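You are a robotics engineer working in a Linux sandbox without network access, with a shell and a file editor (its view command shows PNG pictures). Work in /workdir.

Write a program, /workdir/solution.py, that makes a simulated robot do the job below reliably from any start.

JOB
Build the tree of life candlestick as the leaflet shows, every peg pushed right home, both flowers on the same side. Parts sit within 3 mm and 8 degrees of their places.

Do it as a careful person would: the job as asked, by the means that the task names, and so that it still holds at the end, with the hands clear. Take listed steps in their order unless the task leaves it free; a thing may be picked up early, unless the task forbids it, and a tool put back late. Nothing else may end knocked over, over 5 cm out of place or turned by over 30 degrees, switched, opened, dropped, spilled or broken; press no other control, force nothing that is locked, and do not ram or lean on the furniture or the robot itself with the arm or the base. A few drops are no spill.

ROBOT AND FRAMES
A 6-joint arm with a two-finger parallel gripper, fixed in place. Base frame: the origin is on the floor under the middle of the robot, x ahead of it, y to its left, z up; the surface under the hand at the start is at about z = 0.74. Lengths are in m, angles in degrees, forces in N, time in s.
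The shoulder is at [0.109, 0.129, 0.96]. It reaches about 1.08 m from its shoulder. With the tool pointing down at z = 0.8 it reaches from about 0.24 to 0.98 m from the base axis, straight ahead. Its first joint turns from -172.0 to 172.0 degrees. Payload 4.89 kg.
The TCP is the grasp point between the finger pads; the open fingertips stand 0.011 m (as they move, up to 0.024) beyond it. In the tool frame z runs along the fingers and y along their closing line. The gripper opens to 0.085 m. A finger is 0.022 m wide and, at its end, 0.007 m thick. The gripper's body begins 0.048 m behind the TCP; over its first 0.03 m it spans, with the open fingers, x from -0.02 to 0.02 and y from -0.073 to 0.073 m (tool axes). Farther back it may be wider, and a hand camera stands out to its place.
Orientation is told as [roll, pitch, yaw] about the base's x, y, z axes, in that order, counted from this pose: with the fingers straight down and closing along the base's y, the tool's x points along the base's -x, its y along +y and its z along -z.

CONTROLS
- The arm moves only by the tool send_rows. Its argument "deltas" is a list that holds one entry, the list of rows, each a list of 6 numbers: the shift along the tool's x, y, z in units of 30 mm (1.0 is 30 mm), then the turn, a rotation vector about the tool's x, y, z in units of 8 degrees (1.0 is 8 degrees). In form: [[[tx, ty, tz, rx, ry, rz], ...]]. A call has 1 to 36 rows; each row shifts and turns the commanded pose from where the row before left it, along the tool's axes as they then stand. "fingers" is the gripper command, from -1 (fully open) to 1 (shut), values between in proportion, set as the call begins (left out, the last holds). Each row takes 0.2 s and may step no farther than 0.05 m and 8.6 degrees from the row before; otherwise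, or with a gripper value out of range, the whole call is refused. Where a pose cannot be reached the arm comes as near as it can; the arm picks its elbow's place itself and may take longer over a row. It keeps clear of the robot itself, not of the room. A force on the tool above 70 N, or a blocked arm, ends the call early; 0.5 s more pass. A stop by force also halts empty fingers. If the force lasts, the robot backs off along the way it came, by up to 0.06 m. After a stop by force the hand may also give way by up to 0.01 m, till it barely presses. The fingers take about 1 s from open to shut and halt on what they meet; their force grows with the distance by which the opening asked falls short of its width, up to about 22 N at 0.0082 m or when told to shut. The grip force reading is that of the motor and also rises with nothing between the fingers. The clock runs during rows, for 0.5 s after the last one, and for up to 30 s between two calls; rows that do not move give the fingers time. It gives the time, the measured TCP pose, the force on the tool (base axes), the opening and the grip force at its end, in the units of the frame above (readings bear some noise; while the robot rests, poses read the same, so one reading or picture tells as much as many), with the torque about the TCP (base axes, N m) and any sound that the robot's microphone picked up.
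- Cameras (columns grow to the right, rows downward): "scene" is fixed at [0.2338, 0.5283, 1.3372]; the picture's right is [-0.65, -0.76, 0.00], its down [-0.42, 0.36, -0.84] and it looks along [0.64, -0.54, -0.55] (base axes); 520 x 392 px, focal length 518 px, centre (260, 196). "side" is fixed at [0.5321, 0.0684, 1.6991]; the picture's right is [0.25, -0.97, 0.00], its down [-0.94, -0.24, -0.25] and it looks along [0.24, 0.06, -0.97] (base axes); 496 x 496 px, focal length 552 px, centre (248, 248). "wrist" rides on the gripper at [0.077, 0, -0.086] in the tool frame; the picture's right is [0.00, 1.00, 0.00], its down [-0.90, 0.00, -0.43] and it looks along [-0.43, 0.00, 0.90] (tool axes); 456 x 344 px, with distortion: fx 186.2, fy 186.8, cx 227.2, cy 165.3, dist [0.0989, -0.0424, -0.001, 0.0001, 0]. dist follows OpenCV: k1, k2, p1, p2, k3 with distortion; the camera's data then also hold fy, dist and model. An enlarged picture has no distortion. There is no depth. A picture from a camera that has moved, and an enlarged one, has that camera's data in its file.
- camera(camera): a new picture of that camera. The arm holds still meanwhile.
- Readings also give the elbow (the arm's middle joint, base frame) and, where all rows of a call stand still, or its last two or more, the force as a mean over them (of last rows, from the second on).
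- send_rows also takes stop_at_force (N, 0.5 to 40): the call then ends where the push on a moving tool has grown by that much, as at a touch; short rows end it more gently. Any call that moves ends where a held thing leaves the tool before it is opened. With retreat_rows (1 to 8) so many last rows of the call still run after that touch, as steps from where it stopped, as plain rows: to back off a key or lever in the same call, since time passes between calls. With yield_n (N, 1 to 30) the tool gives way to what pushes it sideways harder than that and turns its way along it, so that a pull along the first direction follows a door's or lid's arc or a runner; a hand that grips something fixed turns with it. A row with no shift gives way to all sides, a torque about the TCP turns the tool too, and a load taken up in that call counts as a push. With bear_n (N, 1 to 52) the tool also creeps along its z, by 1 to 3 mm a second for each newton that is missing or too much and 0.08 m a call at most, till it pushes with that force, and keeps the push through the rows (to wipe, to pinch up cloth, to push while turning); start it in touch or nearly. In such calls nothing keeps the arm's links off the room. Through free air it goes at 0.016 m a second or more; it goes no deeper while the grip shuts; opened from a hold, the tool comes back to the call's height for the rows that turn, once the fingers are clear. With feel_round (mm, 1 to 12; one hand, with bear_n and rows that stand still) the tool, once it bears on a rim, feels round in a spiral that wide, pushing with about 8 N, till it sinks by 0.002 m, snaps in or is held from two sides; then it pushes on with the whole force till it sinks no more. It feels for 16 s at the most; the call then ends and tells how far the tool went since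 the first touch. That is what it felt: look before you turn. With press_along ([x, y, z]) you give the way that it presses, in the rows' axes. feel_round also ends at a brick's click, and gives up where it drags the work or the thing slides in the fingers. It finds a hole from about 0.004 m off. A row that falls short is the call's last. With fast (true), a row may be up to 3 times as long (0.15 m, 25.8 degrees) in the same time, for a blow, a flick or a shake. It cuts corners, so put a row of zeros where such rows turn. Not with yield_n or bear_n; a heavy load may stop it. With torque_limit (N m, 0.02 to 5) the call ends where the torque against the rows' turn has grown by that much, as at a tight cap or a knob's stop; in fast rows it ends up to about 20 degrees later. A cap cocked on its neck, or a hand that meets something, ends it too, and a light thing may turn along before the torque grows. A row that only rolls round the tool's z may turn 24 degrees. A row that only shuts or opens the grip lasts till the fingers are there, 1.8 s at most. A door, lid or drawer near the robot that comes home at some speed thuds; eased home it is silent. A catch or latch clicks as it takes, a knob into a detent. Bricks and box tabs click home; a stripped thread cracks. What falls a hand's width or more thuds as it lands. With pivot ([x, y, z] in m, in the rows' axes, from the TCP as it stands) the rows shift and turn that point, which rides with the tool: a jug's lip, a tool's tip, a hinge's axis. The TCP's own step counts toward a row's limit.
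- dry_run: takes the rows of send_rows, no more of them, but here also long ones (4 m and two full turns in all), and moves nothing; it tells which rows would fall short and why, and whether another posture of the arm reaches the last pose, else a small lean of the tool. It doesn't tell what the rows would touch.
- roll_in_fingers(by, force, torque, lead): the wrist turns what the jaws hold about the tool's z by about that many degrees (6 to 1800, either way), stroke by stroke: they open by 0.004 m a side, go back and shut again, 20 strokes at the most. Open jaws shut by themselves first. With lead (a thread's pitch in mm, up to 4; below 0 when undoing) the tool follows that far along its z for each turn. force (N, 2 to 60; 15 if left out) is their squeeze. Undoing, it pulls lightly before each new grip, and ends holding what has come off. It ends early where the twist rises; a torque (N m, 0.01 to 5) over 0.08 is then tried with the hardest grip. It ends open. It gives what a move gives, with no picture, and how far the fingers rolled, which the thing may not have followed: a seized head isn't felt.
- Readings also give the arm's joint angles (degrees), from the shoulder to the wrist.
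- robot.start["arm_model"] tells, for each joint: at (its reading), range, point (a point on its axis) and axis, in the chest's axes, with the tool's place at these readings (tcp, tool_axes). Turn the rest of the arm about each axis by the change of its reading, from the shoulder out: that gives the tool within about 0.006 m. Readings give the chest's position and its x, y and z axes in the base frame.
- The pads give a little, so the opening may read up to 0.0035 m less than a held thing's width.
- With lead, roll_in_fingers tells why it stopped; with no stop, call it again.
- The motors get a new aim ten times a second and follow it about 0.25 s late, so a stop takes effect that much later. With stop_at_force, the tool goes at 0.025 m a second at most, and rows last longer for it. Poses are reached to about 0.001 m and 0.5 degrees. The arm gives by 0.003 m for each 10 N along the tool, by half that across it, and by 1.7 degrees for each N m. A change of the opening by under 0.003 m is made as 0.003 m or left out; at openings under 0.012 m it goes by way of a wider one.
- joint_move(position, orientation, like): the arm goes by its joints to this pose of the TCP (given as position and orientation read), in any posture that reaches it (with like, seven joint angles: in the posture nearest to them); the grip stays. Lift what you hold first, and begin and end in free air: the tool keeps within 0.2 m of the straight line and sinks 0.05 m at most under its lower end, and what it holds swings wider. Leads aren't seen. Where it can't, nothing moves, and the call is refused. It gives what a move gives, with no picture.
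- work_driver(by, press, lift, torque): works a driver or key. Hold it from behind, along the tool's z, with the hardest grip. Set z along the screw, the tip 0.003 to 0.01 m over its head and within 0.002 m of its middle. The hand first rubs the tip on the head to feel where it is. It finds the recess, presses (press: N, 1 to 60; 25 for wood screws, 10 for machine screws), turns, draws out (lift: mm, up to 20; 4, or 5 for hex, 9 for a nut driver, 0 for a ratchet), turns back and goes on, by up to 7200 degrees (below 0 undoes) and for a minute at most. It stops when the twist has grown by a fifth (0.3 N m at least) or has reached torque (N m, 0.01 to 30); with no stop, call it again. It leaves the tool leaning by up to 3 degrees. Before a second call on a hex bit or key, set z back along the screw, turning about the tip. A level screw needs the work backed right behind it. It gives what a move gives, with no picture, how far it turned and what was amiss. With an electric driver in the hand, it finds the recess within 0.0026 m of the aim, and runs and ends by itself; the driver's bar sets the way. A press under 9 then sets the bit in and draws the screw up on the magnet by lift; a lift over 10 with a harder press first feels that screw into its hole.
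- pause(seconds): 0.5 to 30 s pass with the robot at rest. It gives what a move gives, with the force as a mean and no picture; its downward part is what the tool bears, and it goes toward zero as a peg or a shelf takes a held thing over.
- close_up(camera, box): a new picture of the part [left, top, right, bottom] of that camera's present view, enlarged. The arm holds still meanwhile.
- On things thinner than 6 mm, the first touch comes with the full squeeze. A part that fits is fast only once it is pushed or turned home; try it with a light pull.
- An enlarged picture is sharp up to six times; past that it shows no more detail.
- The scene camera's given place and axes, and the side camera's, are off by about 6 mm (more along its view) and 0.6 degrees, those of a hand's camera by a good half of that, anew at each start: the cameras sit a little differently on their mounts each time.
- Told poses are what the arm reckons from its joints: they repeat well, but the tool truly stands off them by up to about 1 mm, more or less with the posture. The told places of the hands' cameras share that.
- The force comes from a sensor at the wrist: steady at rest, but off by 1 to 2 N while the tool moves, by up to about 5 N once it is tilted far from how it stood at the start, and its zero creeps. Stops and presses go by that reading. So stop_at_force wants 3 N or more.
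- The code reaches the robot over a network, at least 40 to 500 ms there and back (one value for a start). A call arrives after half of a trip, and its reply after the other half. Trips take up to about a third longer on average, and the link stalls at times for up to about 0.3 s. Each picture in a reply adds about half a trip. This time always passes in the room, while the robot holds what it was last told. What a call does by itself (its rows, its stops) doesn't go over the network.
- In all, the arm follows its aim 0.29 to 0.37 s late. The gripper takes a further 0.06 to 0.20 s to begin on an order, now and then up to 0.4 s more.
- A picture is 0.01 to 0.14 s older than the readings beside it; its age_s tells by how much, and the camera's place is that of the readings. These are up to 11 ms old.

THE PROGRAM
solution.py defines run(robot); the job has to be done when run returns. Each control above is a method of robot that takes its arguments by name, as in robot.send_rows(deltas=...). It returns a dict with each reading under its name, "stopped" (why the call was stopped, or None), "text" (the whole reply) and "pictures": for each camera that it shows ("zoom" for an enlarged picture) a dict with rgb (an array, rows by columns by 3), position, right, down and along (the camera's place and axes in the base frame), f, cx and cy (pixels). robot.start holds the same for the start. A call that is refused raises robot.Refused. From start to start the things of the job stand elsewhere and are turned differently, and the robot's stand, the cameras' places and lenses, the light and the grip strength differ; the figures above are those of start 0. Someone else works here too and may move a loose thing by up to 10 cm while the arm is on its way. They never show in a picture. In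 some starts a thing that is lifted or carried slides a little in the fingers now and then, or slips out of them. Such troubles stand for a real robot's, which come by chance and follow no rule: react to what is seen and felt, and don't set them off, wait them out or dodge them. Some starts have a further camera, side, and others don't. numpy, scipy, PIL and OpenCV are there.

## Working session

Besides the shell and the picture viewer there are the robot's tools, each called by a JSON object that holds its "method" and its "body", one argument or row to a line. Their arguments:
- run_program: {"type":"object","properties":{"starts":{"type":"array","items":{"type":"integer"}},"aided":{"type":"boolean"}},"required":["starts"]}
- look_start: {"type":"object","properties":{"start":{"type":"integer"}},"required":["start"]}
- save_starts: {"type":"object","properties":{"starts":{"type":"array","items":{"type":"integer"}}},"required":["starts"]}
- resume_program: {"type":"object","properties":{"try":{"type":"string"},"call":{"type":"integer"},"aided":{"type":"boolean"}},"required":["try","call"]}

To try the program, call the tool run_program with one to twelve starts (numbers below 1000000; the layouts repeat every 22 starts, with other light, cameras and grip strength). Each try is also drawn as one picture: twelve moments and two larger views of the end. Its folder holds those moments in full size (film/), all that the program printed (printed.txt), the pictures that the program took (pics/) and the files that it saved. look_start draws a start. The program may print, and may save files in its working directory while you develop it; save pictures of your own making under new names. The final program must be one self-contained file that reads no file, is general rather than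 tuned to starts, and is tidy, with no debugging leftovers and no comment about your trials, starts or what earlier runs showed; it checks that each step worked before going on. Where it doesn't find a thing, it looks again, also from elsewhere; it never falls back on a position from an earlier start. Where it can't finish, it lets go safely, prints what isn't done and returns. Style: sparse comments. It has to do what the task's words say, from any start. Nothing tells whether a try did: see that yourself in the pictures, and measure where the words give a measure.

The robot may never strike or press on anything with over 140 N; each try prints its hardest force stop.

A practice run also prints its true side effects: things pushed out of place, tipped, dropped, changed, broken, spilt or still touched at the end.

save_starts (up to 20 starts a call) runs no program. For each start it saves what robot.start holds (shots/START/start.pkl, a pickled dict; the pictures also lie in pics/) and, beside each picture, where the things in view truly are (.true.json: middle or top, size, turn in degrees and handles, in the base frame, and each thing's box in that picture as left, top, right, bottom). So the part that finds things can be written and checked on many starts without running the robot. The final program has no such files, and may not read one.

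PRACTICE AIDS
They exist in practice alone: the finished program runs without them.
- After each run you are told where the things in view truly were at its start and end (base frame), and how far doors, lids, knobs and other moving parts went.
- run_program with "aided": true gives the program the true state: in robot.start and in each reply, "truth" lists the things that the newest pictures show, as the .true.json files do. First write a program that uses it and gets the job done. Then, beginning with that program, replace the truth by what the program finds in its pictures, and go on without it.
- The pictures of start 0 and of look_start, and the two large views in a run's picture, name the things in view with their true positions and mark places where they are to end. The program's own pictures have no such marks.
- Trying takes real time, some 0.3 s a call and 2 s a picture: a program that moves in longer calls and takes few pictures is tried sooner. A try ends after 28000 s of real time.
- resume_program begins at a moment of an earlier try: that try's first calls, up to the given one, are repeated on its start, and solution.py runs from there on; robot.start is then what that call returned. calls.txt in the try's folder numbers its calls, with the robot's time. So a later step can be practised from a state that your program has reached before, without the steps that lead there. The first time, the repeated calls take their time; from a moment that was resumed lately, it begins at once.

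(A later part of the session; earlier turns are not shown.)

{"method": "run_program", "body": {
  "starts": [20,21,116,117,118,119]
}}

```text
start 20: the program ran to its end; ended at 1036 s after 591 calls; force stops 0; side effects: none; picture: runs/034_start20/film.png
truly, at the start (base frame, m): candlestick foot middle [0.702, 0.066, 0.755], turned 81.0 degrees; clay trunk middle [0.712, -0.103, 0.802], turned 136.0 degrees; clay bough middle [0.619, 0.252, 0.784], turned 51.0 degrees; clay wreath middle [0.69, 0.248, 0.809], turned 51.0 degrees; clay bird middle [0.765, -0.221, 0.758], turned 116.0 degrees; candle socket middle [0.876, -0.169, 0.753], turned 20.0 degrees; candle middle [0.919, 0.025, 0.78], turned -44.0 degrees; clay flower middle [0.77, -0.124, 0.754], turned 101.0 degrees; candle socket middle [0.868, 0.064, 0.753], turned -50.0 degrees; candle middle [0.956, -0.011, 0.78], turned -44.0 degrees; clay flower middle [0.809, -0.18, 0.754], turned 157.0 degrees; pegged painting block middle [0.642, 0.233, 0.756], turned -39.0 degrees; incense packet middle [0.442, 0.223, 0.749], turned 41.0 degrees; clay ash dish middle [0.516, 0.297, 0.748], turned -45.0 degrees; brown mailer right inner wall middle [0.392, 0.322, 0.741], turned to 0.0 degrees (shut 90.0, open 0.0)
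truly, at the end (base frame, m): candlestick foot middle [0.702, 0.066, 0.755], turned 81.0 degrees; clay trunk middle [0.701, 0.067, 0.814], turned 81.0 degrees; clay bough middle [0.701, 0.067, 0.852], turned 81.0 degrees; clay wreath middle [0.702, 0.067, 0.903], turned 81.0 degrees; clay bird middle [0.701, 0.065, 0.959], turned -100.0 degrees; candle socket middle [0.691, 0.002, 0.876], turned 99.0 degrees; candle middle [0.691, 0.003, 0.91], turned -27.0 degrees; clay flower middle [0.689, 0.032, 0.844], turned -98.0 degrees; candle socket middle [0.711, 0.132, 0.876], turned -87.0 degrees; candle middle [0.712, 0.131, 0.91], turned 138.0 degrees; clay flower middle [0.7, 0.104, 0.844], turned -100.0 degrees
truly, parts that move: brown mailer right inner wall turns from 90 (shut) to 0 (open) degrees: 0 at the start, 0 to 0 on the way, 0 at the end; brown mailer right wall top turns from 90 (shut) to 0 (open) degrees: 0 at the start, 0 to 0 on the way, 0 at the end
The candlestick is built.

start 21: the program ran to its end; ended at 1002 s after 590 calls; force stops 0; side effects: none; picture: runs/034_start21/film.png
truly, at the start (base frame, m): candlestick foot middle [0.6, -0.045, 0.755], turned 36.0 degrees; clay trunk middle [0.47, 0.024, 0.802], turned -89.0 degrees; clay bough middle [0.516, 0.185, 0.784], turned 61.0 degrees; clay wreath middle [0.587, 0.194, 0.809], turned 61.0 degrees; clay bird middle [0.693, 0.149, 0.758], turned 56.0 degrees; candle socket middle [0.725, 0.08, 0.753], turned 163.0 degrees; candle middle [0.839, 0.006, 0.78], turned -45.0 degrees; clay flower middle [0.665, -0.123, 0.754], turned 110.0 degrees; candle socket middle [0.931, 0.0, 0.753], turned 43.0 degrees; candle middle [0.875, -0.031, 0.78], turned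 -45.0 degrees; clay flower middle [0.698, -0.231, 0.754], turned -18.0 degrees; incense packet middle [0.371, 0.223, 0.749], turned 41.0 degrees; brown mailer right inner wall middle [0.321, 0.322, 0.741], turned to 0.0 degrees (shut 90.0, open 0.0); clay ash dish middle [0.445, 0.297, 0.748], turned -45.0 degrees; brown mailer right wall top middle [0.297, 0.347, 0.741], turned to 0.0 degrees (shut 90.0, open 0.0); brown mailer right outer wall middle [0.272, 0.371, 0.741], turned to -0.0 degrees (shut 90.0, open 0.0)
truly, at the end (base frame, m): candlestick foot middle [0.6, -0.045, 0.755], turned 36.0 degrees; clay trunk middle [0.6, -0.045, 0.814], turned 37.0 degrees; clay bough middle [0.6, -0.045, 0.852], turned 37.0 degrees; clay wreath middle [0.6, -0.045, 0.903], turned 37.0 degrees; clay bird middle [0.599, -0.045, 0.959], turned -145.0 degrees; candle socket middle [0.652, -0.006, 0.876], turned 118.0 degrees; candle middle [0.653, -0.006, 0.91], turned -132.0 degrees; clay flower middle [0.624, -0.018, 0.844], turned -128.0 degrees; candle socket middle [0.547, -0.084, 0.876], turned -143.0 degrees; candle middle [0.547, -0.084, 0.91], turned 35.0 degrees; clay flower middle [0.566, -0.061, 0.844], turned -128.0 degrees
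truly, parts that move: brown mailer right inner wall turns from 90 (shut) to 0 (open) degrees: 0 at the start, 0 to 0 on the way, 0 at the end; brown mailer right wall top turns from 90 (shut) to 0 (open) degrees: 0 at the start, 0 to 0 on the way, 0 at the end; brown mailer right outer wall turns from 90 (shut) to 0 (open) degrees: -0 at the start, -0 to -0 on the way, -0 at the end
The candlestick is built.

start 116: the program ran to its end; ended at 1440 s after 879 calls; force stops 0; side effects: none; picture: runs/034_start116/film.png
truly, at the start (base frame, m): candlestick foot middle [0.753, -0.061, 0.755], turned -48.0 degrees; clay trunk middle [0.5, -0.025, 0.802], turned -164.0 degrees; clay bough middle [0.671, 0.142, 0.784], turned 33.0 degrees; clay wreath middle [0.738, 0.116, 0.809], turned 33.0 degrees; clay bird middle [0.98, -0.132, 0.758], turned -96.0 degrees; candle socket middle [0.891, -0.032, 0.753], turned -25.0 degrees; candle middle [0.874, -0.1, 0.78], turned -45.0 degrees; clay flower middle [0.808, -0.167, 0.763], turned -45.0 degrees; candle socket middle [0.852, 0.001, 0.753], turned -171.0 degrees; candle middle [0.911, -0.137, 0.78], turned -45.0 degrees; clay flower middle [0.721, -0.262, 0.754], turned -147.0 degrees; pegged painting block middle [0.688, 0.117, 0.756], turned -57.0 degrees; incense packet middle [0.407, 0.117, 0.749], turned 41.0 degrees; clay ash dish middle [0.481, 0.191, 0.748], turned -45.0 degrees; brown mailer right inner wall middle [0.356, 0.216, 0.741], turned to 0.0 degrees (shut 90.0, open 0.0); brown mailer right wall top middle [0.332, 0.241, 0.741], turned to 0.0 degrees (shut 90.0, open 0.0)
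truly, at the end (base frame, m): candlestick foot middle [0.754, -0.062, 0.755], turned -47.0 degrees; clay trunk middle [0.754, -0.063, 0.814], turned -48.0 degrees; clay bough middle [0.753, -0.063, 0.852], turned 132.0 degrees; clay wreath middle [0.753, -0.063, 0.903], turned 132.0 degrees; clay bird middle [0.754, -0.064, 0.959], turned -47.0 degrees; candle socket middle [0.709, -0.014, 0.876], turned -112.0 degrees; candle middle [0.71, -0.014, 0.91], turned -15.0 degrees; clay flower middle [0.724, -0.041, 0.844], turned 134.0 degrees; candle socket middle [0.797, -0.112, 0.876], turned 30.0 degrees; candle middle [0.797, -0.112, 0.91], turned 12.0 degrees; clay flower middle [0.773, -0.095, 0.844], turned -32.0 degrees
truly, parts that move: brown mailer right inner wall turns from 90 (shut) to 0 (open) degrees: 0 at the start, 0 to 0 on the way, 0 at the end; brown mailer right wall top turns from 90 (shut) to 0 (open) degrees: 0 at the start, 0 to 0 on the way, 0 at the end
Looking again: the bird does not go in.
The candlestick is built.

start 117: the program ran to its end; ended at 1072 s after 602 calls; force stops 0; side effects: none; picture: runs/034_start117/film.png
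truly, at the start (base frame, m): candlestick foot middle [0.729, 0.112, 0.755], turned 53.0 degrees; clay trunk middle [0.629, 0.036, 0.802], turned -80.0 degrees; clay bough middle [0.547, 0.194, 0.784], turned 34.0 degrees; clay wreath middle [0.614, 0.17, 0.809], turned 34.0 degrees; clay bird middle [0.624, -0.062, 0.758], turned -98.0 degrees; candle socket middle [0.812, 0.061, 0.753], turned 151.0 degrees; candle middle [0.803, -0.03, 0.78], turned -45.0 degrees; clay flower middle [0.654, -0.234, 0.749], turned 161.0 degrees; candle socket middle [0.678, -0.014, 0.753], turned -133.0 degrees; candle middle [0.84, -0.066, 0.78], turned -45.0 degrees; clay flower middle [0.709, -0.222, 0.754], turned 144.0 degrees
truly, at the end (base frame, m): candlestick foot middle [0.729, 0.112, 0.755], turned 52.0 degrees; clay trunk middle [0.729, 0.112, 0.814], turned 53.0 degrees; clay bough middle [0.728, 0.112, 0.852], turned -128.0 degrees; clay wreath middle [0.729, 0.112, 0.903], turned 53.0 degrees; clay bird middle [0.728, 0.111, 0.959], turned -128.0 degrees; candle socket middle [0.687, 0.06, 0.876], turned -168.0 degrees; candle middle [0.769, 0.163, 0.91], turned -167.0 degrees; clay flower middle [0.7, 0.088, 0.844], turned -127.0 degrees; candle socket middle [0.769, 0.163, 0.876], turned -25.0 degrees; candle middle [0.686, 0.06, 0.91], turned 129.0 degrees; clay flower middle [0.746, 0.145, 0.844], turned 50.0 degrees
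truly, parts that move: brown mailer right inner wall turns from 90 (shut) to 0 (open) degrees: 0 at the start, 0 to 0 on the way, 0 at the end; brown mailer right wall top turns from 90 (shut) to 0 (open) degrees: 0 at the start, 0 to 0 on the way, 0 at the end
The candlestick is built.

start 118: the program ran to its end; ended at 1346 s after 762 calls; force stops 0; side effects: none; picture: runs/034_start118/film.png
truly, at the start (base frame, m): candlestick foot middle [0.862, 0.034, 0.755], turned -4.0 degrees; clay trunk middle [0.787, -0.132, 0.802], turned 59.0 degrees; clay bough middle [0.614, 0.088, 0.784], turned 40.0 degrees; clay wreath middle [0.683, 0.071, 0.809], turned 40.0 degrees; clay bird middle [0.7, -0.096, 0.758], turned 179.0 degrees; candle socket middle [0.776, 0.149, 0.753], turned -10.0 degrees; candle middle [0.983, -0.07, 0.78], turned -52.0 degrees; clay flower middle [0.757, -0.197, 0.754], turned 145.0 degrees; candle socket middle [0.707, -0.224, 0.753], turned 66.0 degrees; candle middle [1.015, -0.111, 0.78], turned -52.0 degrees; clay flower middle [0.828, -0.232, 0.754], turned -112.0 degrees; pegged painting block middle [0.633, 0.065, 0.756], turned -50.0 degrees; clay ash dish middle [0.552, 0.191, 0.748], turned -45.0 degrees; incense packet middle [0.477, 0.117, 0.749], turned 41.0 degrees; brown mailer right inner wall middle [0.427, 0.216, 0.741], turned to 0.0 degrees (shut 90.0, open 0.0); brown mailer right wall top middle [0.403, 0.241, 0.741], turned to 0.0 degrees (shut 90.0, open 0.0)
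truly, at the end (base frame, m): candlestick foot middle [0.862, 0.034, 0.755], turned -3.0 degrees; clay trunk middle [0.862, 0.034, 0.814], turned 176.0 degrees; clay bough middle [0.862, 0.033, 0.852], turned -4.0 degrees; clay wreath middle [0.862, 0.034, 0.903], turned -4.0 degrees; clay bird middle [0.863, 0.034, 0.959], turned -3.0 degrees; candle socket middle [0.927, 0.029, 0.876], turned 20.0 degrees; candle middle [0.797, 0.038, 0.91], turned -72.0 degrees; clay flower middle [0.825, 0.029, 0.844], turned -3.0 degrees; candle socket middle [0.797, 0.038, 0.876], turned 10.0 degrees; candle middle [0.927, 0.029, 0.91], turned -49.0 degrees; clay flower middle [0.898, 0.024, 0.844], turned 173.0 degrees; pegged painting block middle [0.633, 0.065, 0.756], turned -50.0 degrees; incense packet middle [0.477, 0.117, 0.749], turned 41.0 degrees
truly, parts that move: brown mailer right inner wall turns from 90 (shut) to 0 (open) degrees: 0 at the start, 0 to 0 on the way, 0 at the end; brown mailer right wall top turns from 90 (shut) to 0 (open) degrees: 0 at the start, 0 to 0 on the way, 0 at the end; brown mailer right back ear turns from 90 (shut) to 0 (open) degrees: 0 at the start, 0 to 0 on the way, 0 at the end; brown mailer right lid wing turns from 90 (shut) to 0 (open) degrees: 0 at the start, 0 to 0 on the way, 0 at the end
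Looking again: the flower has moved.
Looking again: the flower has moved.
Looking again: the flower has moved.
Looking again: the flower has moved.
The candlestick is built.

start 119: the program ran to its end; ended at 1129 s after 619 calls; force stops 0; side effects: none; picture: runs/034_start119/film.png
truly, at the start (base frame, m): candlestick foot middle [0.726, 0.12, 0.755], turned -90.0 degrees; clay trunk middle [0.847, 0.219, 0.802], turned -180.0 degrees; clay bough middle [0.627, 0.318, 0.784], turned 68.0 degrees; clay wreath middle [0.696, 0.336, 0.809], turned 68.0 degrees; clay bird middle [0.935, 0.26, 0.758], turned -21.0 degrees; candle socket middle [0.951, 0.192, 0.753], turned -154.0 degrees; candle middle [0.945, 0.112, 0.78], turned -45.0 degrees; clay flower middle [0.782, -0.02, 0.754], turned -80.0 degrees; candle socket middle [1.049, 0.156, 0.753], turned -40.0 degrees; candle middle [0.981, 0.075, 0.78], turned -45.0 degrees; clay flower middle [0.832, -0.128, 0.754], turned 88.0 degrees
truly, at the end (base frame, m): candlestick foot middle [0.726, 0.12, 0.755], turned -90.0 degrees; clay trunk middle [0.726, 0.12, 0.814], turned 91.0 degrees; clay bough middle [0.725, 0.121, 0.852], turned 91.0 degrees; clay wreath middle [0.725, 0.121, 0.903], turned -89.0 degrees; clay bird middle [0.726, 0.119, 0.959], turned -91.0 degrees; candle socket middle [0.727, 0.055, 0.876], turned -178.0 degrees; candle middle [0.724, 0.186, 0.91], turned -73.0 degrees; clay flower middle [0.717, 0.157, 0.844], turned -104.0 degrees; candle socket middle [0.724, 0.186, 0.876], turned 176.0 degrees; candle middle [0.727, 0.054, 0.91], turned 0.0 degrees; clay flower middle [0.719, 0.084, 0.844], turned -73.0 degrees
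truly, parts that move: brown mailer right inner wall turns from 90 (shut) to 0 (open) degrees: 0 at the start, 0 to 0 on the way, 0 at the end; brown mailer right wall top turns from 90 (shut) to 0 (open) degrees: 0 at the start, 0 to 0 on the way, 0 at the end
Looking again: the flower is not where it was.
The candlestick is built.
```

View /workdir/runs/034_start116/film.png

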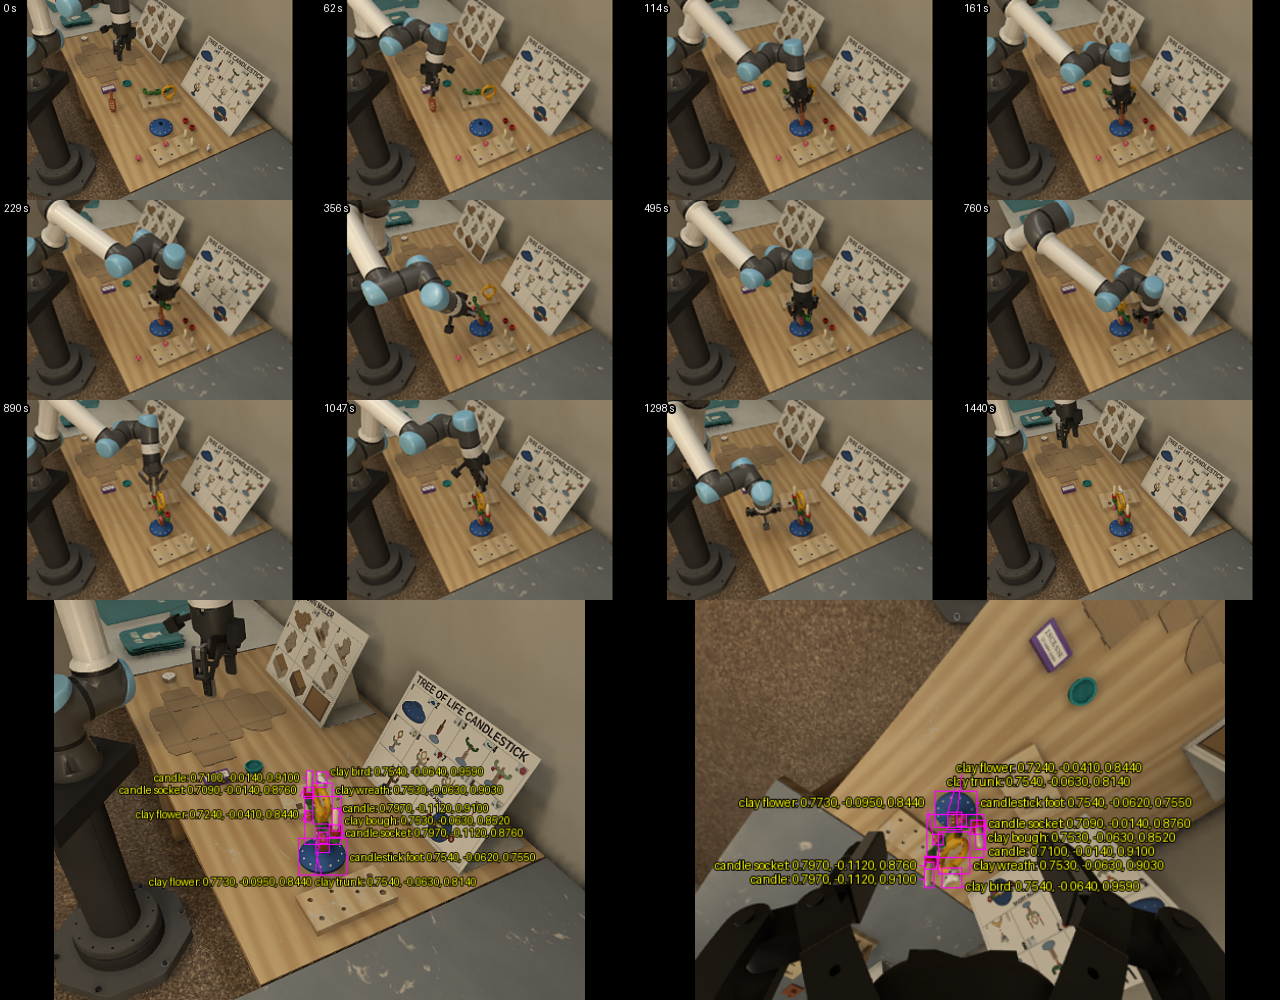

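```bash
cd /workdir && ls runs/034_start116 runs/034_start118 runs/033_start114 && cat runs/034_start116/printed.txt && head -5 runs/034_start116/calls.txt && ls runs/034_start116/film && ls runs/034_start116/pics | wc -l && cat dev/judge.py
```

```text
runs/033_start114:
calls.txt
film
film.png
pics
printed.txt
solution.py

runs/034_start116:
calls.txt
film
film.png
pics
printed.txt
solution.py

runs/034_start118:
calls.txt
film
film.png
pics
printed.txt
solution.py
Looking again: the bird does not go in.
The candlestick is built.
1 3.3 s send_rows
2 3.4 s close_up
3 3.6 s close_up
4 3.8 s close_up
5 4.0 s close_up
00_0s.png
01_62s.png
02_114s.png
03_161s.png
04_229s.png
05_356s.png
06_495s.png
07_760s.png
08_890s.png
09_1047s.png
10_1298s.png
11_1440s.png
622
# reads true end poses pasted from the tool's reply is not possible; prints what the program printed
import sys,glob
for d in sorted(glob.glob(f'/workdir/runs/{sys.argv[1]}_*')): print(d.split('/')[-1],open(d+'/printed.txt').read().strip().replace('\n',' | ')[:600])
```

View /workdir/runs/033_start114/film.png

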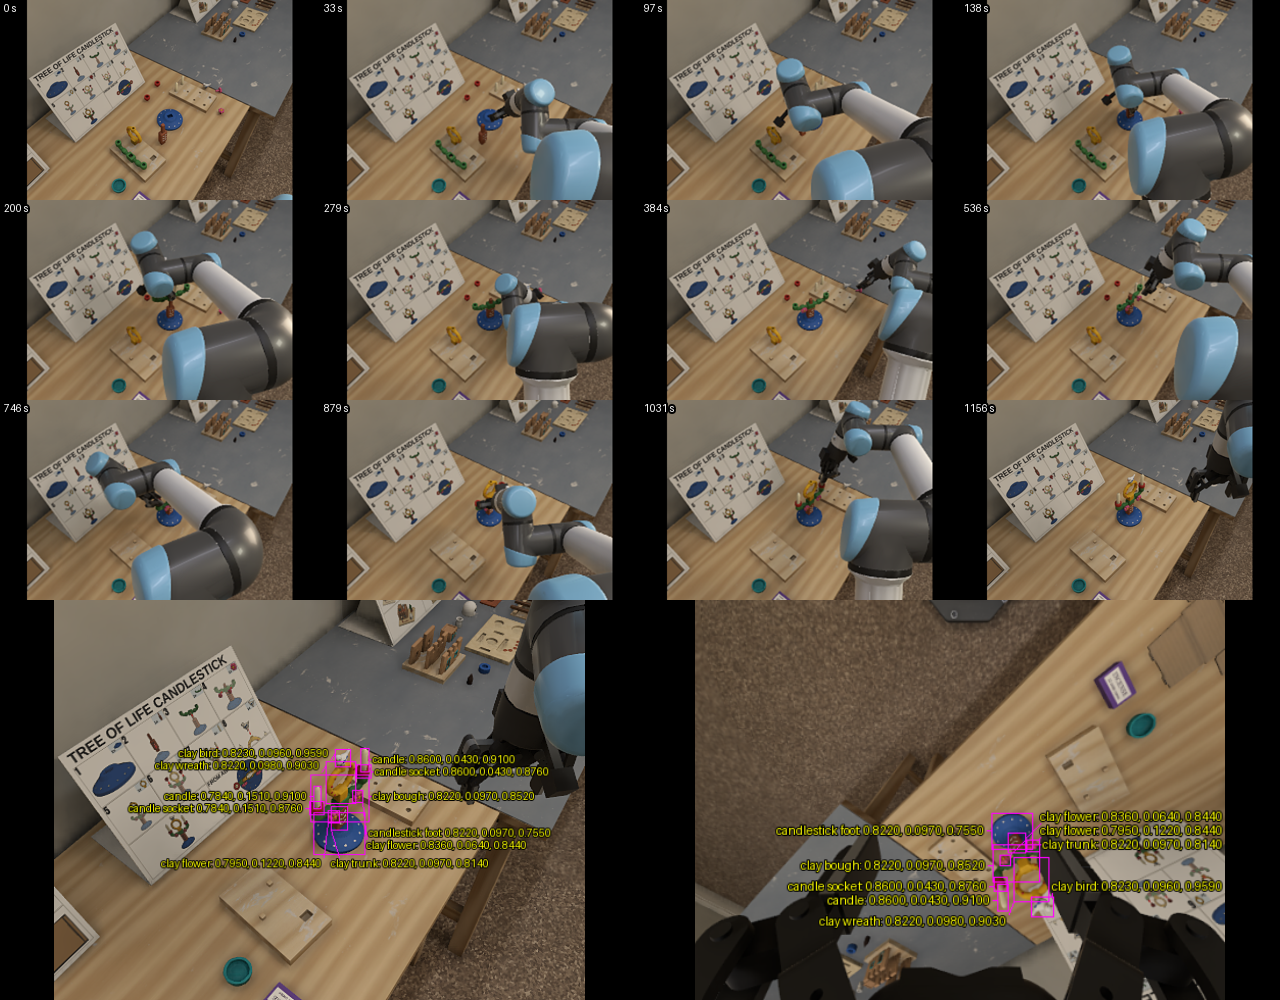

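View /workdir/runs/034_start118/film.png

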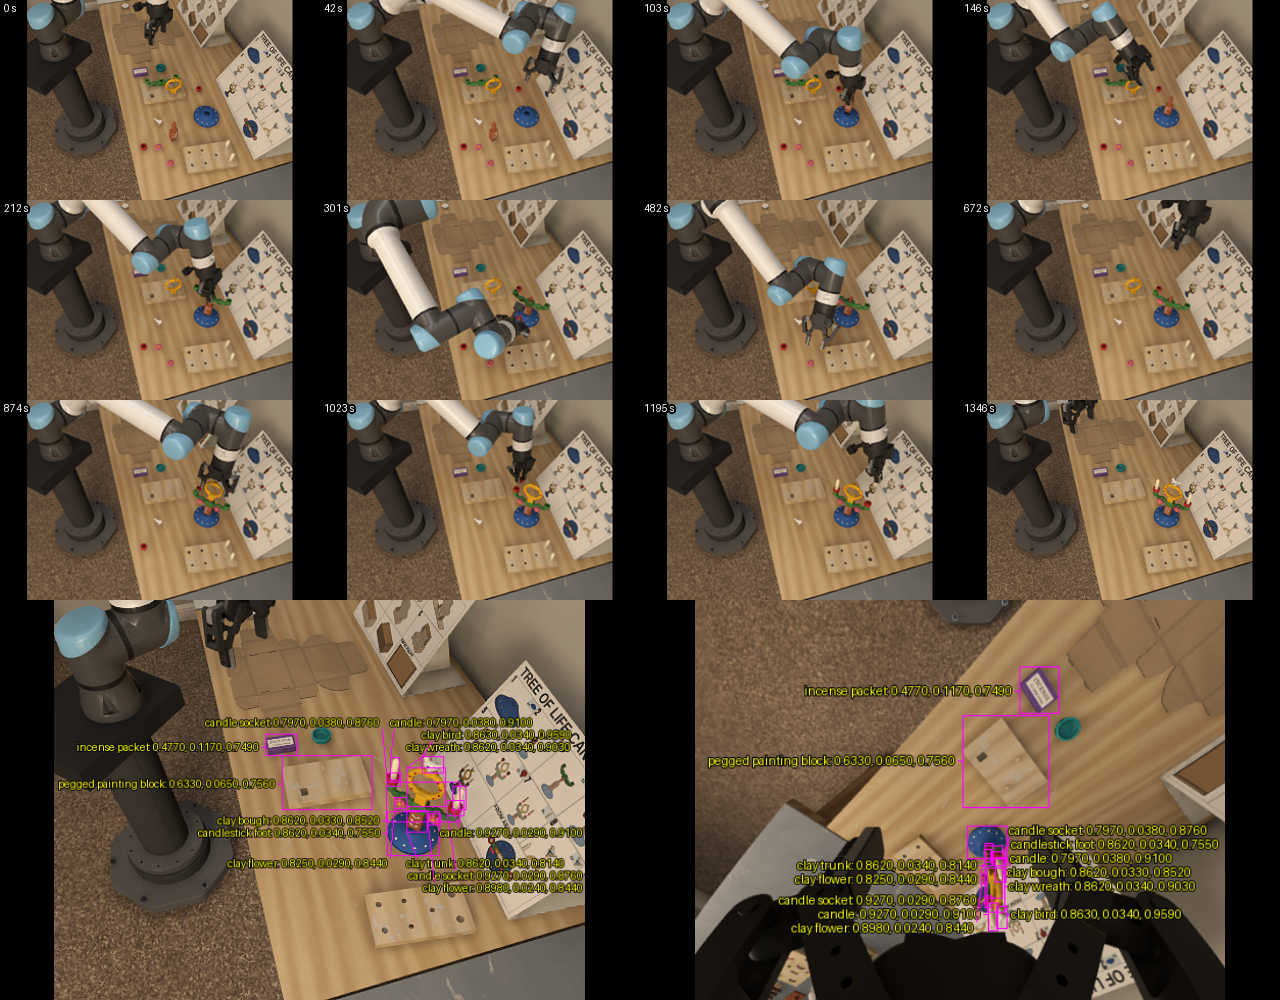

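```bash
cd /workdir && grep -n "has moved\|not where it was\|does not go in" solution.py; ls runs/034_start118/pics | head -20; ls src; wc -l src/*
```

```text
764:    """How a held part has moved between the pads from one view to the next, by the edges on it; None if it has not."""
1508:            raise Trouble('the foot has moved while it was measured')
1541:            raise Trouble('the foot is not where it was')
1695:        raise Trouble(f'the {kind.name} is not where it was' if known else f'no {kind.name} is found')
1750:                raise Trouble(f'the {kind.name} has moved')
1849:            raise Trouble(f'the {step.parent} is not where it was')
1900:        raise Trouble(f'the {step.name} does not go in')
000_scene.json
000_scene.png
000_side.json
000_side.png
000_wrist.json
000_wrist.png
002_zoom.json
002_zoom.png
003_zoom.json
003_zoom.png
004_zoom.json
004_zoom.png
005_zoom.json
005_zoom.png
006_zoom.json
006_zoom.png
007_zoom.json
007_zoom.png
010_zoom.json
010_zoom.png
a_kin.py
b_arm.py
c_shape.py
d_fit.py
e_find.py
f_plan.py
g_steps.py
h_table.py
i_job.py
z_run.py
   257 src/a_kin.py
   174 src/b_arm.py
   132 src/c_shape.py
   333 src/d_fit.py
   278 src/e_find.py
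   172 src/f_plan.py
    42 src/g_steps.py
   254 src/h_table.py
   412 src/i_job.py
     8 src/z_run.py
  2062 total
```

```bash
cd /workdir && cat src/i_job.py
```

```text
# ---------------------------------------------------------------- building

PATIENCE = 6  # setbacks at one step before giving up
SETBACKS = (Trouble, ValueError, IndexError, cv2.error)  # the latter come of pictures that hold too little to work on
AWAY = pose(DOWN, (0.55, -0.05, 1.15))
SHORT = 4 * MM  # a flower is let go this far from home, and then pinched in
TRIALS = np.array([(0, 0), (-1.2, 0), (1.2, 0), (0, 1.1), (0, -1.1), (-2.4, 0), (2.4, 0), (1.2, 1.1), (-1.2, -1.1),
                   (1.2, -1.1), (-1.2, 1.1), (-3.6, 0), (3.6, 0)]) * MM


def backed(tool, by):
    return shifted(tool, -by * tool[:3, 2])


class Job(Table):
    """Takes the parts and builds them in."""

    def __init__(self, robot):
        super().__init__(robot)
        self.held = self.last_look = None
        self.pushes = 0

    def goals(self, step):
        """The poses in which a step's part may be let go."""
        seat = self.tree[step.parent].T @ step.seat
        if step.kind is FLOWER:
            return shifted(seat, SHORT * seat[:3, 2]) @ FLOWER.turns
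        mouth = apply(seat, step.depth * EZ)
        return pose(self.tree['foot'].T[:3, :3], mouth - step.depth * EZ) @ step.kind.turns

    def free_spot(self, kind, near, boxes):
        """A bare place on the wooden table with room around it."""
        top = Top(self.overview)
        grid, bare, edge = top.grid, top.bare - kind.radius, top.edge - kind.radius
        room = np.min([box.distance(grid + 0.01 * EZ) for box in boxes], 0) - kind.radius
        score = np.minimum(room, 0.07) + 0.4 * np.minimum(bare, 0.03) - 0.06 * np.linalg.norm(grid - near, axis=2)
        score += 0.4 * np.minimum(edge, 0.08) + 10 * np.minimum(edge, 0)
        score -= np.clip(np.abs(apply(inv(self.leaflet), grid)[..., 0]) + kind.radius - 0.42, 0, None)
        score -= np.clip(np.abs(np.hypot(grid[..., 0], grid[..., 1]) - 0.72) - 0.17, 0, None)
        return grid[np.unravel_index(score.argmax(), score.shape)]

    def resting_poses(self, kind, near, boxes, *more):
        """For each way in which a part can lie, the most upright first, its poses on and just over a free spot."""
        x, y, _ = self.free_spot(kind, near, boxes)
        rests = sorted(kind.rests, key=lambda rest: -rest[2, 2]) + list(more)
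        for rest, level in itertools.product(rests, (TABLE, TABLE + 0.005)):
            yield np.array([kind.lying(turn(EZ, yaw) @ rest @ twist[:3, :3], x, y, level)
                            for yaw in range(0, 360, 30) for twist in (kind.turns if kind.fold else kind.turns[:1])])

    def locate_closely(self, kind):
        """A loose part as seen from near by: a known one, or else one at a place that has its colour."""
        known = sorted((part for part in self.loose if part.kind is kind), key=lambda part: -part.T[2, 2])
        tried = [part.middle for part in self.doubted + list(self.tree.values()) if part.kind is kind]
        places = [] if known else candidates(kind, self.overview, self.leaflet)
        places = sorted(places, key=lambda at: near_any(at, tried, 0.025))
        for part in known[:1] + [Part(kind, kind.lying(np.eye(3), x, y, TABLE)) for x, y, _ in places[:3]]:
            margin = 0.008 if known else max(0.03, kind.radius)
            views = self.views_of([part], max(0.17, 2.8 * kind.radius), (15, 32), margin=margin)
            T, met = locate(kind, part.middle, views, self.boxes(part), [part.T], True)
            for v in views: keep(v, 'locate', kind=kind.name, T=T, start=part.T)  #DEV
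            print('  locate', T is None or show(T), f'met {met:.2f}')  #DEV
            if met > (0.68 if kind.pale else 0.58):
                part.T = T
                self.loose += [] if known else [part]
                return part
            self.doubted.append(part)
        raise Trouble(f'the {kind.name} is not where it was' if known else f'no {kind.name} is found')

    def fetch(self, step):
        """Takes a part for a step; one that cannot be taken fit for its seat is first made to lie better."""
        for attempt in range(5):
            part, goals = self.locate_closely(step.kind), self.goals(step)
            leans = range(step.lean // 10 * 10 - 50, 130, 10) if attempt < 2 else range(-120, 130, 10)
            rise = (step.depth + 0.015) * goals[0][:3, 2]
            plan = plan_grasp(step.kind, part.T, [goals], rise, step.lean, self.boxes(part), leans)
            if plan is not None:
                return self.take(part, *plan)
            self.rearrange(part, step.lean)
        raise Trouble(f'the {step.kind.name} does not come to lie well')

    def rearrange(self, part, lean):
        """Lays a part on a free spot; one that is hemmed in is pushed into the open."""
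        built = [box for other in self.tree.values() for box in other.kind.boxes(other.T)]
        others = self.boxes(part, *self.tree.values())
        for margin in (0, -3 * MM):
            boxes = built + [box.grown(margin) for box in others]
            wishes = self.resting_poses(part.kind, part.middle, boxes)
            plan = plan_grasp(part.kind, part.T, wishes, 0.03 * EZ, lean, boxes)
            if plan is not None:
                self.take(part, *plan)
                return self.lay_down()
        pushes = plan_pushes(part.kind, part.T, boxes, Top(self.overview).inland)
        if not pushes:
            raise Trouble(f'the {part.kind.name} cannot be gripped where it is')
        self.push(part, *pushes[self.pushes % min(3, len(pushes))])

    def push(self, part, tool, shift):
        """Shoves a part along the table with the shut fingertips."""
        arm = self.arm
        self.pushes += 1
        print('  push', show(tool), shift * 1e3)  #DEV
        arm.fingers(0, rest=3)
        self.go(shifted(tool, 0.03 * EZ))
        if arm.line(tool @ inv(arm.picture().tool) @ arm.aim, 0.004, 1, stop_at_force=4):
            keep(arm.close_up(part.corners, 0.5), 'push', kind=part.kind.name, T=part.T)  #DEV
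            arm.line(shifted(arm.aim, shift), 0.002, 1, stop_at_force=4)
            part.T = shifted(part.T, (arm.at - tool)[:3, 3] * [1, 1, 0])
            keep(arm.close_up(part.corners, 0.5), 'push', kind=part.kind.name, T=part.T)  #DEV
            arm.line(shifted(arm.aim, -0.004 * unit(shift)))
        arm.line(shifted(arm.aim, 0.03 * EZ), 0.006)
        self.get_clear()

    def take(self, part, grasp, T, opening):
        arm, kind = self.arm, part.kind
        print('  grasp', show(grasp.tool), f'lean {np.degrees(np.arctan2(-grasp.tool[2, 0], -grasp.tool[2, 2])):.0f} open {opening * 1e3:.0f} tool', show(T @ grasp.tool))  #DEV
        part.T, views = T, []
        arm.fingers(opening)
        self.go(backed(T @ grasp.tool, APPROACH))
        stiffness = spread(1, (0.7, 0.7, 2) if kind is CANDLE or settled(kind, T) is None else (0.3, 0.3, 2))
        for back in (0.03, 0, 0):
            views.append(arm.close_up(part.corners, 0.2))
            part.T = fit(kind, part.T, views, stiffness, self.boxes(part), belief=T)[0]
            fresh = fit(kind, part.T, views[-1:], stiffness, self.boxes(part), (1,))[1]
            keep(views[-1], 'approach', kind=kind.name, T=part.T)  #DEV
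            print('   near', f'met {fresh:.2f}', (part.T[:3, 3] - T[:3, 3]) * 1e3, 'tool off', (inv(part.T @ grasp.tool) @ views[-1].tool)[:3, 3] * 1e3)  #DEV
            if fresh < 0.35:
                arm.line(backed(T @ grasp.tool, APPROACH))
                raise Trouble(f'the {kind.name} has moved')
            nearer = backed(part.T @ grasp.tool, back) @ inv(views[-1].tool) @ arm.aim
            if not arm.line(nearer, 0.005, 2, stop_at_force=6):
                arm.line(backed(arm.aim, 0.05))
                raise Trouble(f'the hand met something on its way to the {kind.name}')
        arm.fingers(0, rest=3)
        say(arm, '   grip')  #DEV
        if abs(arm.width - grasp.width) > 0.004:
            arm.fingers(opening)
            arm.line(backed(arm.aim, APPROACH))
            raise Trouble(f'the {kind.name} is not gripped')
        view = arm.close_up(part.corners, 0.12)
        axes = view.tool[:3, :3]
        held = fit(kind, part.T, [view], spread((0.4, 1.5, 0.4), (2, 0.8, 3), axes), self.boxes(part))[0]
        keep(view, 'gripped', kind=kind.name, T=held, before=part.T)  #DEV
        print('   held', show(inv(part.T) @ held))  #DEV
        self.loose.remove(part)
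        self.held, self.last_look = inv(view.tool) @ held, view
        arm.load, arm.opening = (kind, self.held), arm.width
        arm.line(shifted(arm.aim, LIFT * EZ), 0.008, 1)

    def track(self):
        """Looks how the held part lies in the hand, and gives its pose."""
        arm = self.arm
        kind, H = arm.load
        view = arm.close_up(apply(arm.at @ H, kind.corners), 0.12)
        arm.check_hold()
        print('   track', end=' ')  #DEV
        was = self.held  #DEV
        self.held, seen = fit_in_hand(kind, self.held, self.last_look, view, self.boxes())
        print(((apply(seen, kind.middle) - apply(was, kind.middle)) * 1e3).round(1), np.degrees(rotvec((seen @ inv(was))[:3, :3])).round(1), 'tip', (seen[:3, 3] * 1e3).round(2))  #DEV
        keep(view, 'track', kind=kind.name, T=view.tool @ seen)  #DEV
        self.last_look, arm.load = view, (kind, seen)
        return view.tool @ seen

    def carry(self, target, step=0.006):
        """Moves the held part straight to a pose."""
        arm = self.arm
        arm.line(target @ inv(arm.at @ arm.load[1]) @ arm.aim, step, 3)

    def align(self, target):
        """Brings the held part's tip onto the line of a pose; the last millimetre is made by a slight tilt."""
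        arm, out = self.arm, target[:3, 2]
        self.carry(target)
        for _ in range(3):
            T = self.track()
            miss, lever = target[:3, 3] - T[:3, 3], (T[:3, 3] - arm.at[:3, 3]) @ out
            tilt = np.cross(out, miss) / lever
            print('   miss', show(inv(target) @ T))  #DEV
            if np.linalg.norm(miss) > 1.3 * MM or gap(T, target)[1] > 2 or np.linalg.norm(tilt) > np.radians(1.6):
                self.carry(target)
            elif np.linalg.norm(np.cross(out, miss)) > 0.3 * MM:
                arm.follow([pose(turn(tilt) @ arm.aim[:3, :3], arm.aim[:3, 3])], rest=2)
            else:
                break

    def sink(self, goal, push):
        """Lowers the held part till it bears; gives how far it then is above the goal."""
        arm, free, start = self.arm, self.arm.force, None
        for _ in range(60):
            left = (arm.at @ arm.load[1])[2, 3] - goal[2, 3]
            start = left if start is None else start
            aside, upward = (arm.force - free) * [1, 1, 0], arm.force[2] - free[2]
            print('    ', f'{left * 1e3:.1f}', (arm.force - free).round(1), ((arm.at @ arm.load[1])[:3, 3] - goal[:3, 3]).round(4)[:2] * 1e3)  #DEV
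            if upward > (push if left < 2 * MM else max(push, 2.2)) or left < -(0.5 + push / 2) * MM:
                break
            stride = MM if start - left < 6 * MM else np.clip(int(left / MM) - 1, 1, 4) * MM
            give = 0.3 * MM * aside / max(1, np.linalg.norm(aside) / 2) * (np.linalg.norm(aside) > 0.7)
            arm.line(shifted(arm.aim, give - stride * EZ), rest=3)
        return left

    def release(self, rise=0.0):
        """Opens the hand and draws it back; gives the part as it was let go."""
        arm = self.arm
        if rise:
            arm.line(shifted(arm.aim, rise * EZ), rest=1)
        part = Part(arm.load[0], arm.at @ arm.load[1])
        arm.load = None
        arm.fingers(arm.width + 0.009, rest=2)
        arm.line(backed(arm.aim, 0.025), 0.005)
        arm.line(backed(arm.aim, 0.04), 0.012)
        return part

    def lay_down(self):
        """Sets the held part on a free spot, as upright as the grasp allows."""
        arm = self.arm
        kind, H = arm.load
        for goals in self.resting_poses(kind, arm.at[:3, 3] * [1, 1, 0] + TABLE * EZ, self.boxes(), DOWN @ H[:3, :3]):
            if not kind.fold:
                goals = (goals[:, None] @ kind.turns).reshape(-1, 4, 4)
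            cost, number = best_pose(goals @ inv(H), arm.width, arm.width + 0.009, 0.03 * EZ, self.boxes())
            if np.isfinite(cost):
                break
        else:
            raise Trouble(f'there is no way to lay the {kind.name} down')
        self.go(shifted(goals[number] @ inv(H), 0.03 * EZ))
        self.track()
        self.carry(shifted(goals[number], 0.006 * EZ))
        self.sink(goals[number], 1.0)
        self.loose.append(self.release())

    def measure(self, step, views):
        """Fits the part that takes the next one to pictures of its mouth."""
        parent = self.tree[step.parent]
        stiffness = spread((2.5, 2.5, 0.8), (0.05, 0.05, 0.05) if parent.kind is FOOT else (0.8, 0.8, 3))
        T, met = fit(parent.kind, parent.T, views, stiffness, self.boxes(parent), (4, 3, 2, 1.3, 1, 0.8),
                     self.levelled(step.parent, parent.T))
        for v in views: keep(v, 'parent', kind=parent.kind.name, T=T)  #DEV
        print('   parent', f'met {met:.2f}', show(inv(parent.T) @ T))  #DEV
        if met < 0.4:
            raise Trouble(f'the {step.parent} is not where it was')
        parent.T = T

    def mouth_view(self, step):
        parent = self.tree[step.parent]
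        mouth = apply(parent.T @ step.seat, step.depth * EZ)
        reach = 0.06 if parent.kind is FOOT else 0.032
        return self.arm.close_up(mouth + np.clip(parent.corners - mouth, -reach, reach), 0.1)

    def build_in(self, step):
        """Puts the held part into its seat and lets it go there."""
        arm = self.arm
        goals = self.goals(step)
        out = goals[0][:3, 2]
        depth = step.depth - SHORT * (step.kind is FLOWER)
        rise = (depth + 0.015) * out
        cost, number = best_pose(goals @ inv(arm.load[1]), arm.width, arm.width + 0.008, rise, self.boxes())
        if not np.isfinite(cost):
            self.lay_down()
            raise Trouble(f'the {step.name} is not held fit for its seat')
        hover, views = shifted(goals[number] @ inv(arm.load[1]), rise), []
        for side, back in ((1, 0.045), (-1, 0.012)):
            for aside, more in ((0.035, 0), (0.03, 0.03), (0.015, 0.01), (0.03, 0.07)):
                T = shifted(hover, side * aside * hover[:3, 1] + (back + more) * out)
                if clearance(T, self.balls(), self.boxes())[0] > 0.008 and self.way_to(T) is not None:
                    self.go(T)
                    views.append(self.mouth_view(step))
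                    break
        self.track()
        self.go(shifted(goals[number] @ inv(arm.load[1]), rise))
        self.measure(step, views + [self.mouth_view(step)])
        self.track()
        sight = arm.at[:3, :3] @ MOUNT[:3, 2]
        along = unit(sight - (sight @ out) * out)
        self.carry(shifted(self.goals(step)[number], (depth + 0.007) * out))
        self.track()
        for a, b in TRIALS:
            offset = a * along + b * np.cross(out, along)
            goal = shifted(self.goals(step)[number], offset)
            self.align(goal @ pose(at=(depth + 0.0025) * EZ))
            if step.kind is FLOWER:
                entered = self.slide_in(step, number, offset)
            else:
                entered = self.sink(goal, step.push) < np.clip(depth / 3, 3 * MM, 5 * MM)
            if entered:
                self.tree[step.name] = self.release(0.001 * (step.push > 2))
                return
            print('   JAM', a, b)  #DEV
            self.carry(self.goals(step)[number] @ pose(at=(depth + 0.004) * EZ))
            self.measure(step, views * (step.kind is not FLOWER) + [self.mouth_view(step)])
        self.carry(shifted(goal, rise))
        self.lay_down()
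        raise Trouble(f'the {step.name} does not go in')

    def slide_in(self, step, number, offset):
        """Pushes a flower in sideways. The bough gives way rather than resists, so pictures tell how deep it is."""
        arm, bough = self.arm, self.tree['bough']
        full, inside, stalls = step.depth - SHORT, -0.0025, 0
        while stalls < 2 and inside < full - MM:
            stride = 0.0045 if inside < -MM else 0.003
            goal = self.goals(step)[number]
            self.carry(shifted(goal, offset + max(full - inside - stride, -MM) * goal[:3, 2]), 0.002)
            view = self.mouth_view(step)
            starts = [bough.T @ upright(0, 0, 0, np.degrees(share * stride / step.seat[0, 3])) for share in (0, 0.5, 1)]
            stiffness = spread((1, 2, 0.25), (0.6, 0.6, 4), bough.T[:3, :3])
            T, met = max((fit(BOUGH, T, [view], stiffness, self.boxes(bough), belief=self.levelled('bough', T))
                          for T in starts + [bough.T @ pose(at=stride * EY)]), key=SECOND)
            keep(view, 'parent', kind='bough', T=T)  #DEV
            if met < 0.5:
                return False
            bough.T = T
            goal = self.goals(step)[number]
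            off = (view.tool @ arm.load[1] - goal)[:3, 3]
            before, inside = inside, full - off @ goal[:3, 2]
            stalls += inside < max(before + MM, 1.2 * MM)
            if inside > 2.5 * MM:
                offset = off - (off @ goal[:3, 2]) * goal[:3, 2]
            print('   inside', f'{inside * 1e3:.1f} met {met:.2f}', (goal[:3, :3].T @ off)[:2] * 1e3, show(bough.T), arm.force)  #DEV
        return inside > 6 * MM

    def pinch(self, step):
        """Squeezes a flower home against the back of the bough, which also sets the bough square."""
        arm, flower, bough = self.arm, self.tree[step.name], self.tree['bough']
        self.look_at_tree()
        square = pose(self.tree['foot'].T[:3, :3], bough.T[:3, 3])
        back = apply(square, [step.seat[0, 3], 0.008, step.seat[2, 3]])
        tools = []
        for lean, yaw in itertools.product((0, 15, -15, 30, -30), (0, 180)):
            rot = square[:3, :3] @ turn(EZ, yaw) @ turn(EY, -lean) @ DOWN
            tools.append(pose(rot, back - 0.014 * square[:3, 1] - (fingertip(0.03) - 0.008) * rot[:, 2]))
        cost, number = best_pose(np.array(tools), 0.03, 0.054, 0.02 * EZ, self.boxes(flower, bough))
        if not np.isfinite(cost):
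            raise Trouble(f'the {step.name} cannot be pinched')
        tool, astride = tools[number], shifted(tools[number], -0.003 * square[:3, 1])
        arm.fingers(0.054)
        self.go(backed(astride, 0.05))
        if not arm.line(astride @ inv(arm.picture().tool) @ arm.aim, 0.005, 1, stop_at_force=4):
            arm.line(backed(arm.aim, 0.05))
            raise Trouble(f'the hand met something on its way to the {step.name}')
        for width in (0.046, 0.040, 0.036, 0.033, 0.030):
            middle = shifted(tool, -min(0.003, width / 2 - 0.0145) * square[:3, 1])
            arm.line(middle @ inv(arm.at) @ arm.aim)
            arm.fingers(width, rest=2)
            say(arm, '   pinch')  #DEV
        arm.fingers(0, rest=3)
        say(arm, '   pinch')  #DEV
        home = 0.026 < arm.width < 0.0305
        arm.fingers(0.04, rest=2)
        arm.line(backed(arm.aim, 0.05), 0.008)
        if not home:
            raise Trouble(f'the {step.name} is not pinched home')

    def inspect(self):
        """Checks the whole tree, twice if in doubt; what is not home counts as loose again."""
        self.arm.fingers(0.085)
        astray = self.look_at_tree() and self.look_at_tree(0.24, (10, 31, 50))
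        if astray:
            self.loose += [self.tree.pop(name) for name in astray]
            raise Trouble(f'not home: {", ".join(astray)}')

    def already_in(self, step):
        """A loose part that sits in the step's seat, or a flower that sticks in its hole, if there is one."""
        parent = self.tree[step.parent].T
        for part in self.loose:
            if part.kind is step.kind:
                off, askew = misfit(step, parent, part.T)
                if (off < 0.014 and askew < 20) if step.kind is FLOWER else (off < 0.002 and askew < 5):
                    return part
        return None

    def do(self, step):
        print(f'== {step.name}', self.arm.last['clock'])  #DEV
        part = self.already_in(step)
        if self.arm.load is not None and (self.arm.load[0] is not step.kind or part is not None):
            self.lay_down()
        if part is not None:
            self.loose.remove(part)
            self.tree[step.name] = part
        else:
            if self.arm.load is None:
                self.fetch(step)
            self.build_in(step)
        if step.kind is FLOWER:
            self.pinch(step)
        self.inspect()

    def build(self):
        """Does the steps in their order; after any trouble it looks at everything anew."""
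        setbacks = []
        while setbacks.count(len(self.tree)) < PATIENCE and len(setbacks) < 4 * PATIENCE:
            try:
                self.survey()
                if len(self.tree) > 1 and self.arm.load is None:
                    self.inspect()
                while self.left_to_do():
                    self.do(self.left_to_do()[0])
                return
            except SETBACKS as trouble:
                print(f'Looking again: {trouble}.')
                if not isinstance(trouble, Trouble): import traceback; print(traceback.format_exc()[-900:])  #DEV
                setbacks.append(len(self.tree))

    def withdraw(self):
        """Lays down what is still held and takes the hand away from the work."""
        for _ in range(3):
            try:
                if self.way_to(AWAY) is None:
                    self.get_clear()
                if self.arm.load is not None:
                    self.lay_down()
                return self.go(AWAY)
            except SETBACKS as trouble:
                print(f'While drawing back: {trouble}.')
```

```bash
cd /workdir && awk '{t=$2+0; if (t>440 && t<800) print}' runs/034_start118/calls.txt | awk '{printf "%s:%s:%s ", $1,$2,substr($4,1,5)} END{print ""}'
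```

```text
254:440.2:close 255:440.4:close 256:440.6:close 257:440.9:close 258:441.1:close 259:451.9:send_ 260:456.5:send_ 261:456.7:close 262:460.5:send_ 263:460.7:close 264:465.6:send_ 265:465.8:close 266:470.4:send_ 267:470.6:close 268:474.4:send_ 269:481.9:send_ 270:482.0:close 271:485.2:send_ 272:485.3:close 273:488.1:send_ 274:488.2:close 275:490.0:send_ 276:496.3:send_ 277:496.5:close 278:496.7:close 279:496.9:close 280:497.2:close 281:497.4:close 282:497.6:close 283:501.8:send_ 284:502.0:close 285:502.2:close 286:502.4:close 287:502.7:close 288:502.9:close 289:503.1:close 290:506.8:send_ 291:507.0:close 292:507.2:close 293:507.4:close 294:507.7:close 295:507.9:close 296:508.1:close 297:512.0:send_ 298:512.2:close 299:512.4:close 300:512.6:close 301:512.9:close 302:513.1:close 303:513.3:close 304:524.3:send_ 305:529.4:send_ 306:529.5:close 307:533.4:send_ 308:533.5:close 309:538.5:send_ 310:538.7:close 311:543.2:send_ 312:543.4:close 313:547.3:send_ 314:554.9:send_ 315:555.1:close 316:558.2:send_ 317:558.4:close 318:561.2:send_ 319:561.3:close 320:563.1:send_ 321:570.3:send_ 322:570.4:close 323:570.7:close 324:570.9:close 325:571.1:close 326:571.3:close 327:571.6:close 328:575.8:send_ 329:575.9:close 330:576.1:close 331:576.4:close 332:576.6:close 333:576.8:close 334:577.1:close 335:581.8:send_ 336:581.9:close 337:582.2:close 338:582.4:close 339:582.6:close 340:582.9:close 341:583.1:close 342:587.0:send_ 343:587.2:close 344:587.4:close 345:587.6:close 346:587.9:close 347:588.2:close 348:588.4:close 349:599.2:send_ 350:603.8:send_ 351:604.0:close 352:607.8:send_ 353:608.0:close 354:612.9:send_ 355:613.1:close 356:617.5:send_ 357:617.6:close 358:621.4:send_ 359:628.9:send_ 360:629.1:close 361:632.2:send_ 362:632.4:close 363:634.9:send_ 364:635.1:close 365:636.9:send_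 366:643.0:send_ 367:643.2:close 368:643.4:close 369:643.7:close 370:643.9:close 371:644.1:close 372:644.4:close 373:648.6:send_ 374:648.7:close 375:648.9:close 376:649.2:close 377:649.4:close 378:649.6:close 379:649.9:close 380:653.7:send_ 381:653.8:close 382:654.1:close 383:654.3:close 384:654.5:close 385:654.8:close 386:655.0:close 387:658.8:send_ 388:659.0:close 389:659.3:close 390:659.5:close 391:659.7:close 392:660.0:close 393:660.2:close 394:671.9:send_ 395:677.0:send_ 396:677.1:close 397:680.9:send_ 398:681.1:close 399:686.1:send_ 400:686.2:close 401:690.7:send_ 402:690.9:close 403:694.9:send_ 404:702.3:send_ 405:702.5:close 406:705.6:send_ 407:705.8:close 408:708.4:send_ 409:708.5:close 410:710.1:send_ 411:712.0:send_ 412:712.1:close 413:714.9:send_ 414:722.0:send_ 415:722.1:close 416:725.5:send_ 417:725.7:close 418:725.9:close 419:728.5:send_ 420:728.6:close 421:729.0:close 422:731.0:send_ 423:731.2:close 424:733.1:send_ 425:733.3:close 426:735.0:send_ 427:735.2:close 428:736.9:send_ 429:737.0:close 430:738.7:send_ 431:740.8:send_ 432:740.9:close 433:742.9:send_ 434:743.1:close 435:745.1:send_ 436:745.2:close 437:747.2:send_ 438:747.4:close 439:749.4:send_ 440:749.5:close 441:751.1:send_ 442:753.0:send_ 443:754.6:send_ 444:762.4:send_ 445:762.6:close 446:766.6:send_ 447:766.7:close 448:768.9:send_ 449:775.1:send_ 450:775.2:camer 451:778.5:send_ 452:779.5:send_ 453:781.0:send_ 454:782.0:send_ 455:783.4:send_ 456:784.4:send_ 457:785.7:send_ 458:786.7:send_ 459:787.9:send_ 460:788.9:send_ 461:790.1:send_ 462:796.4:send_ 463:798.0:send_ 
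```

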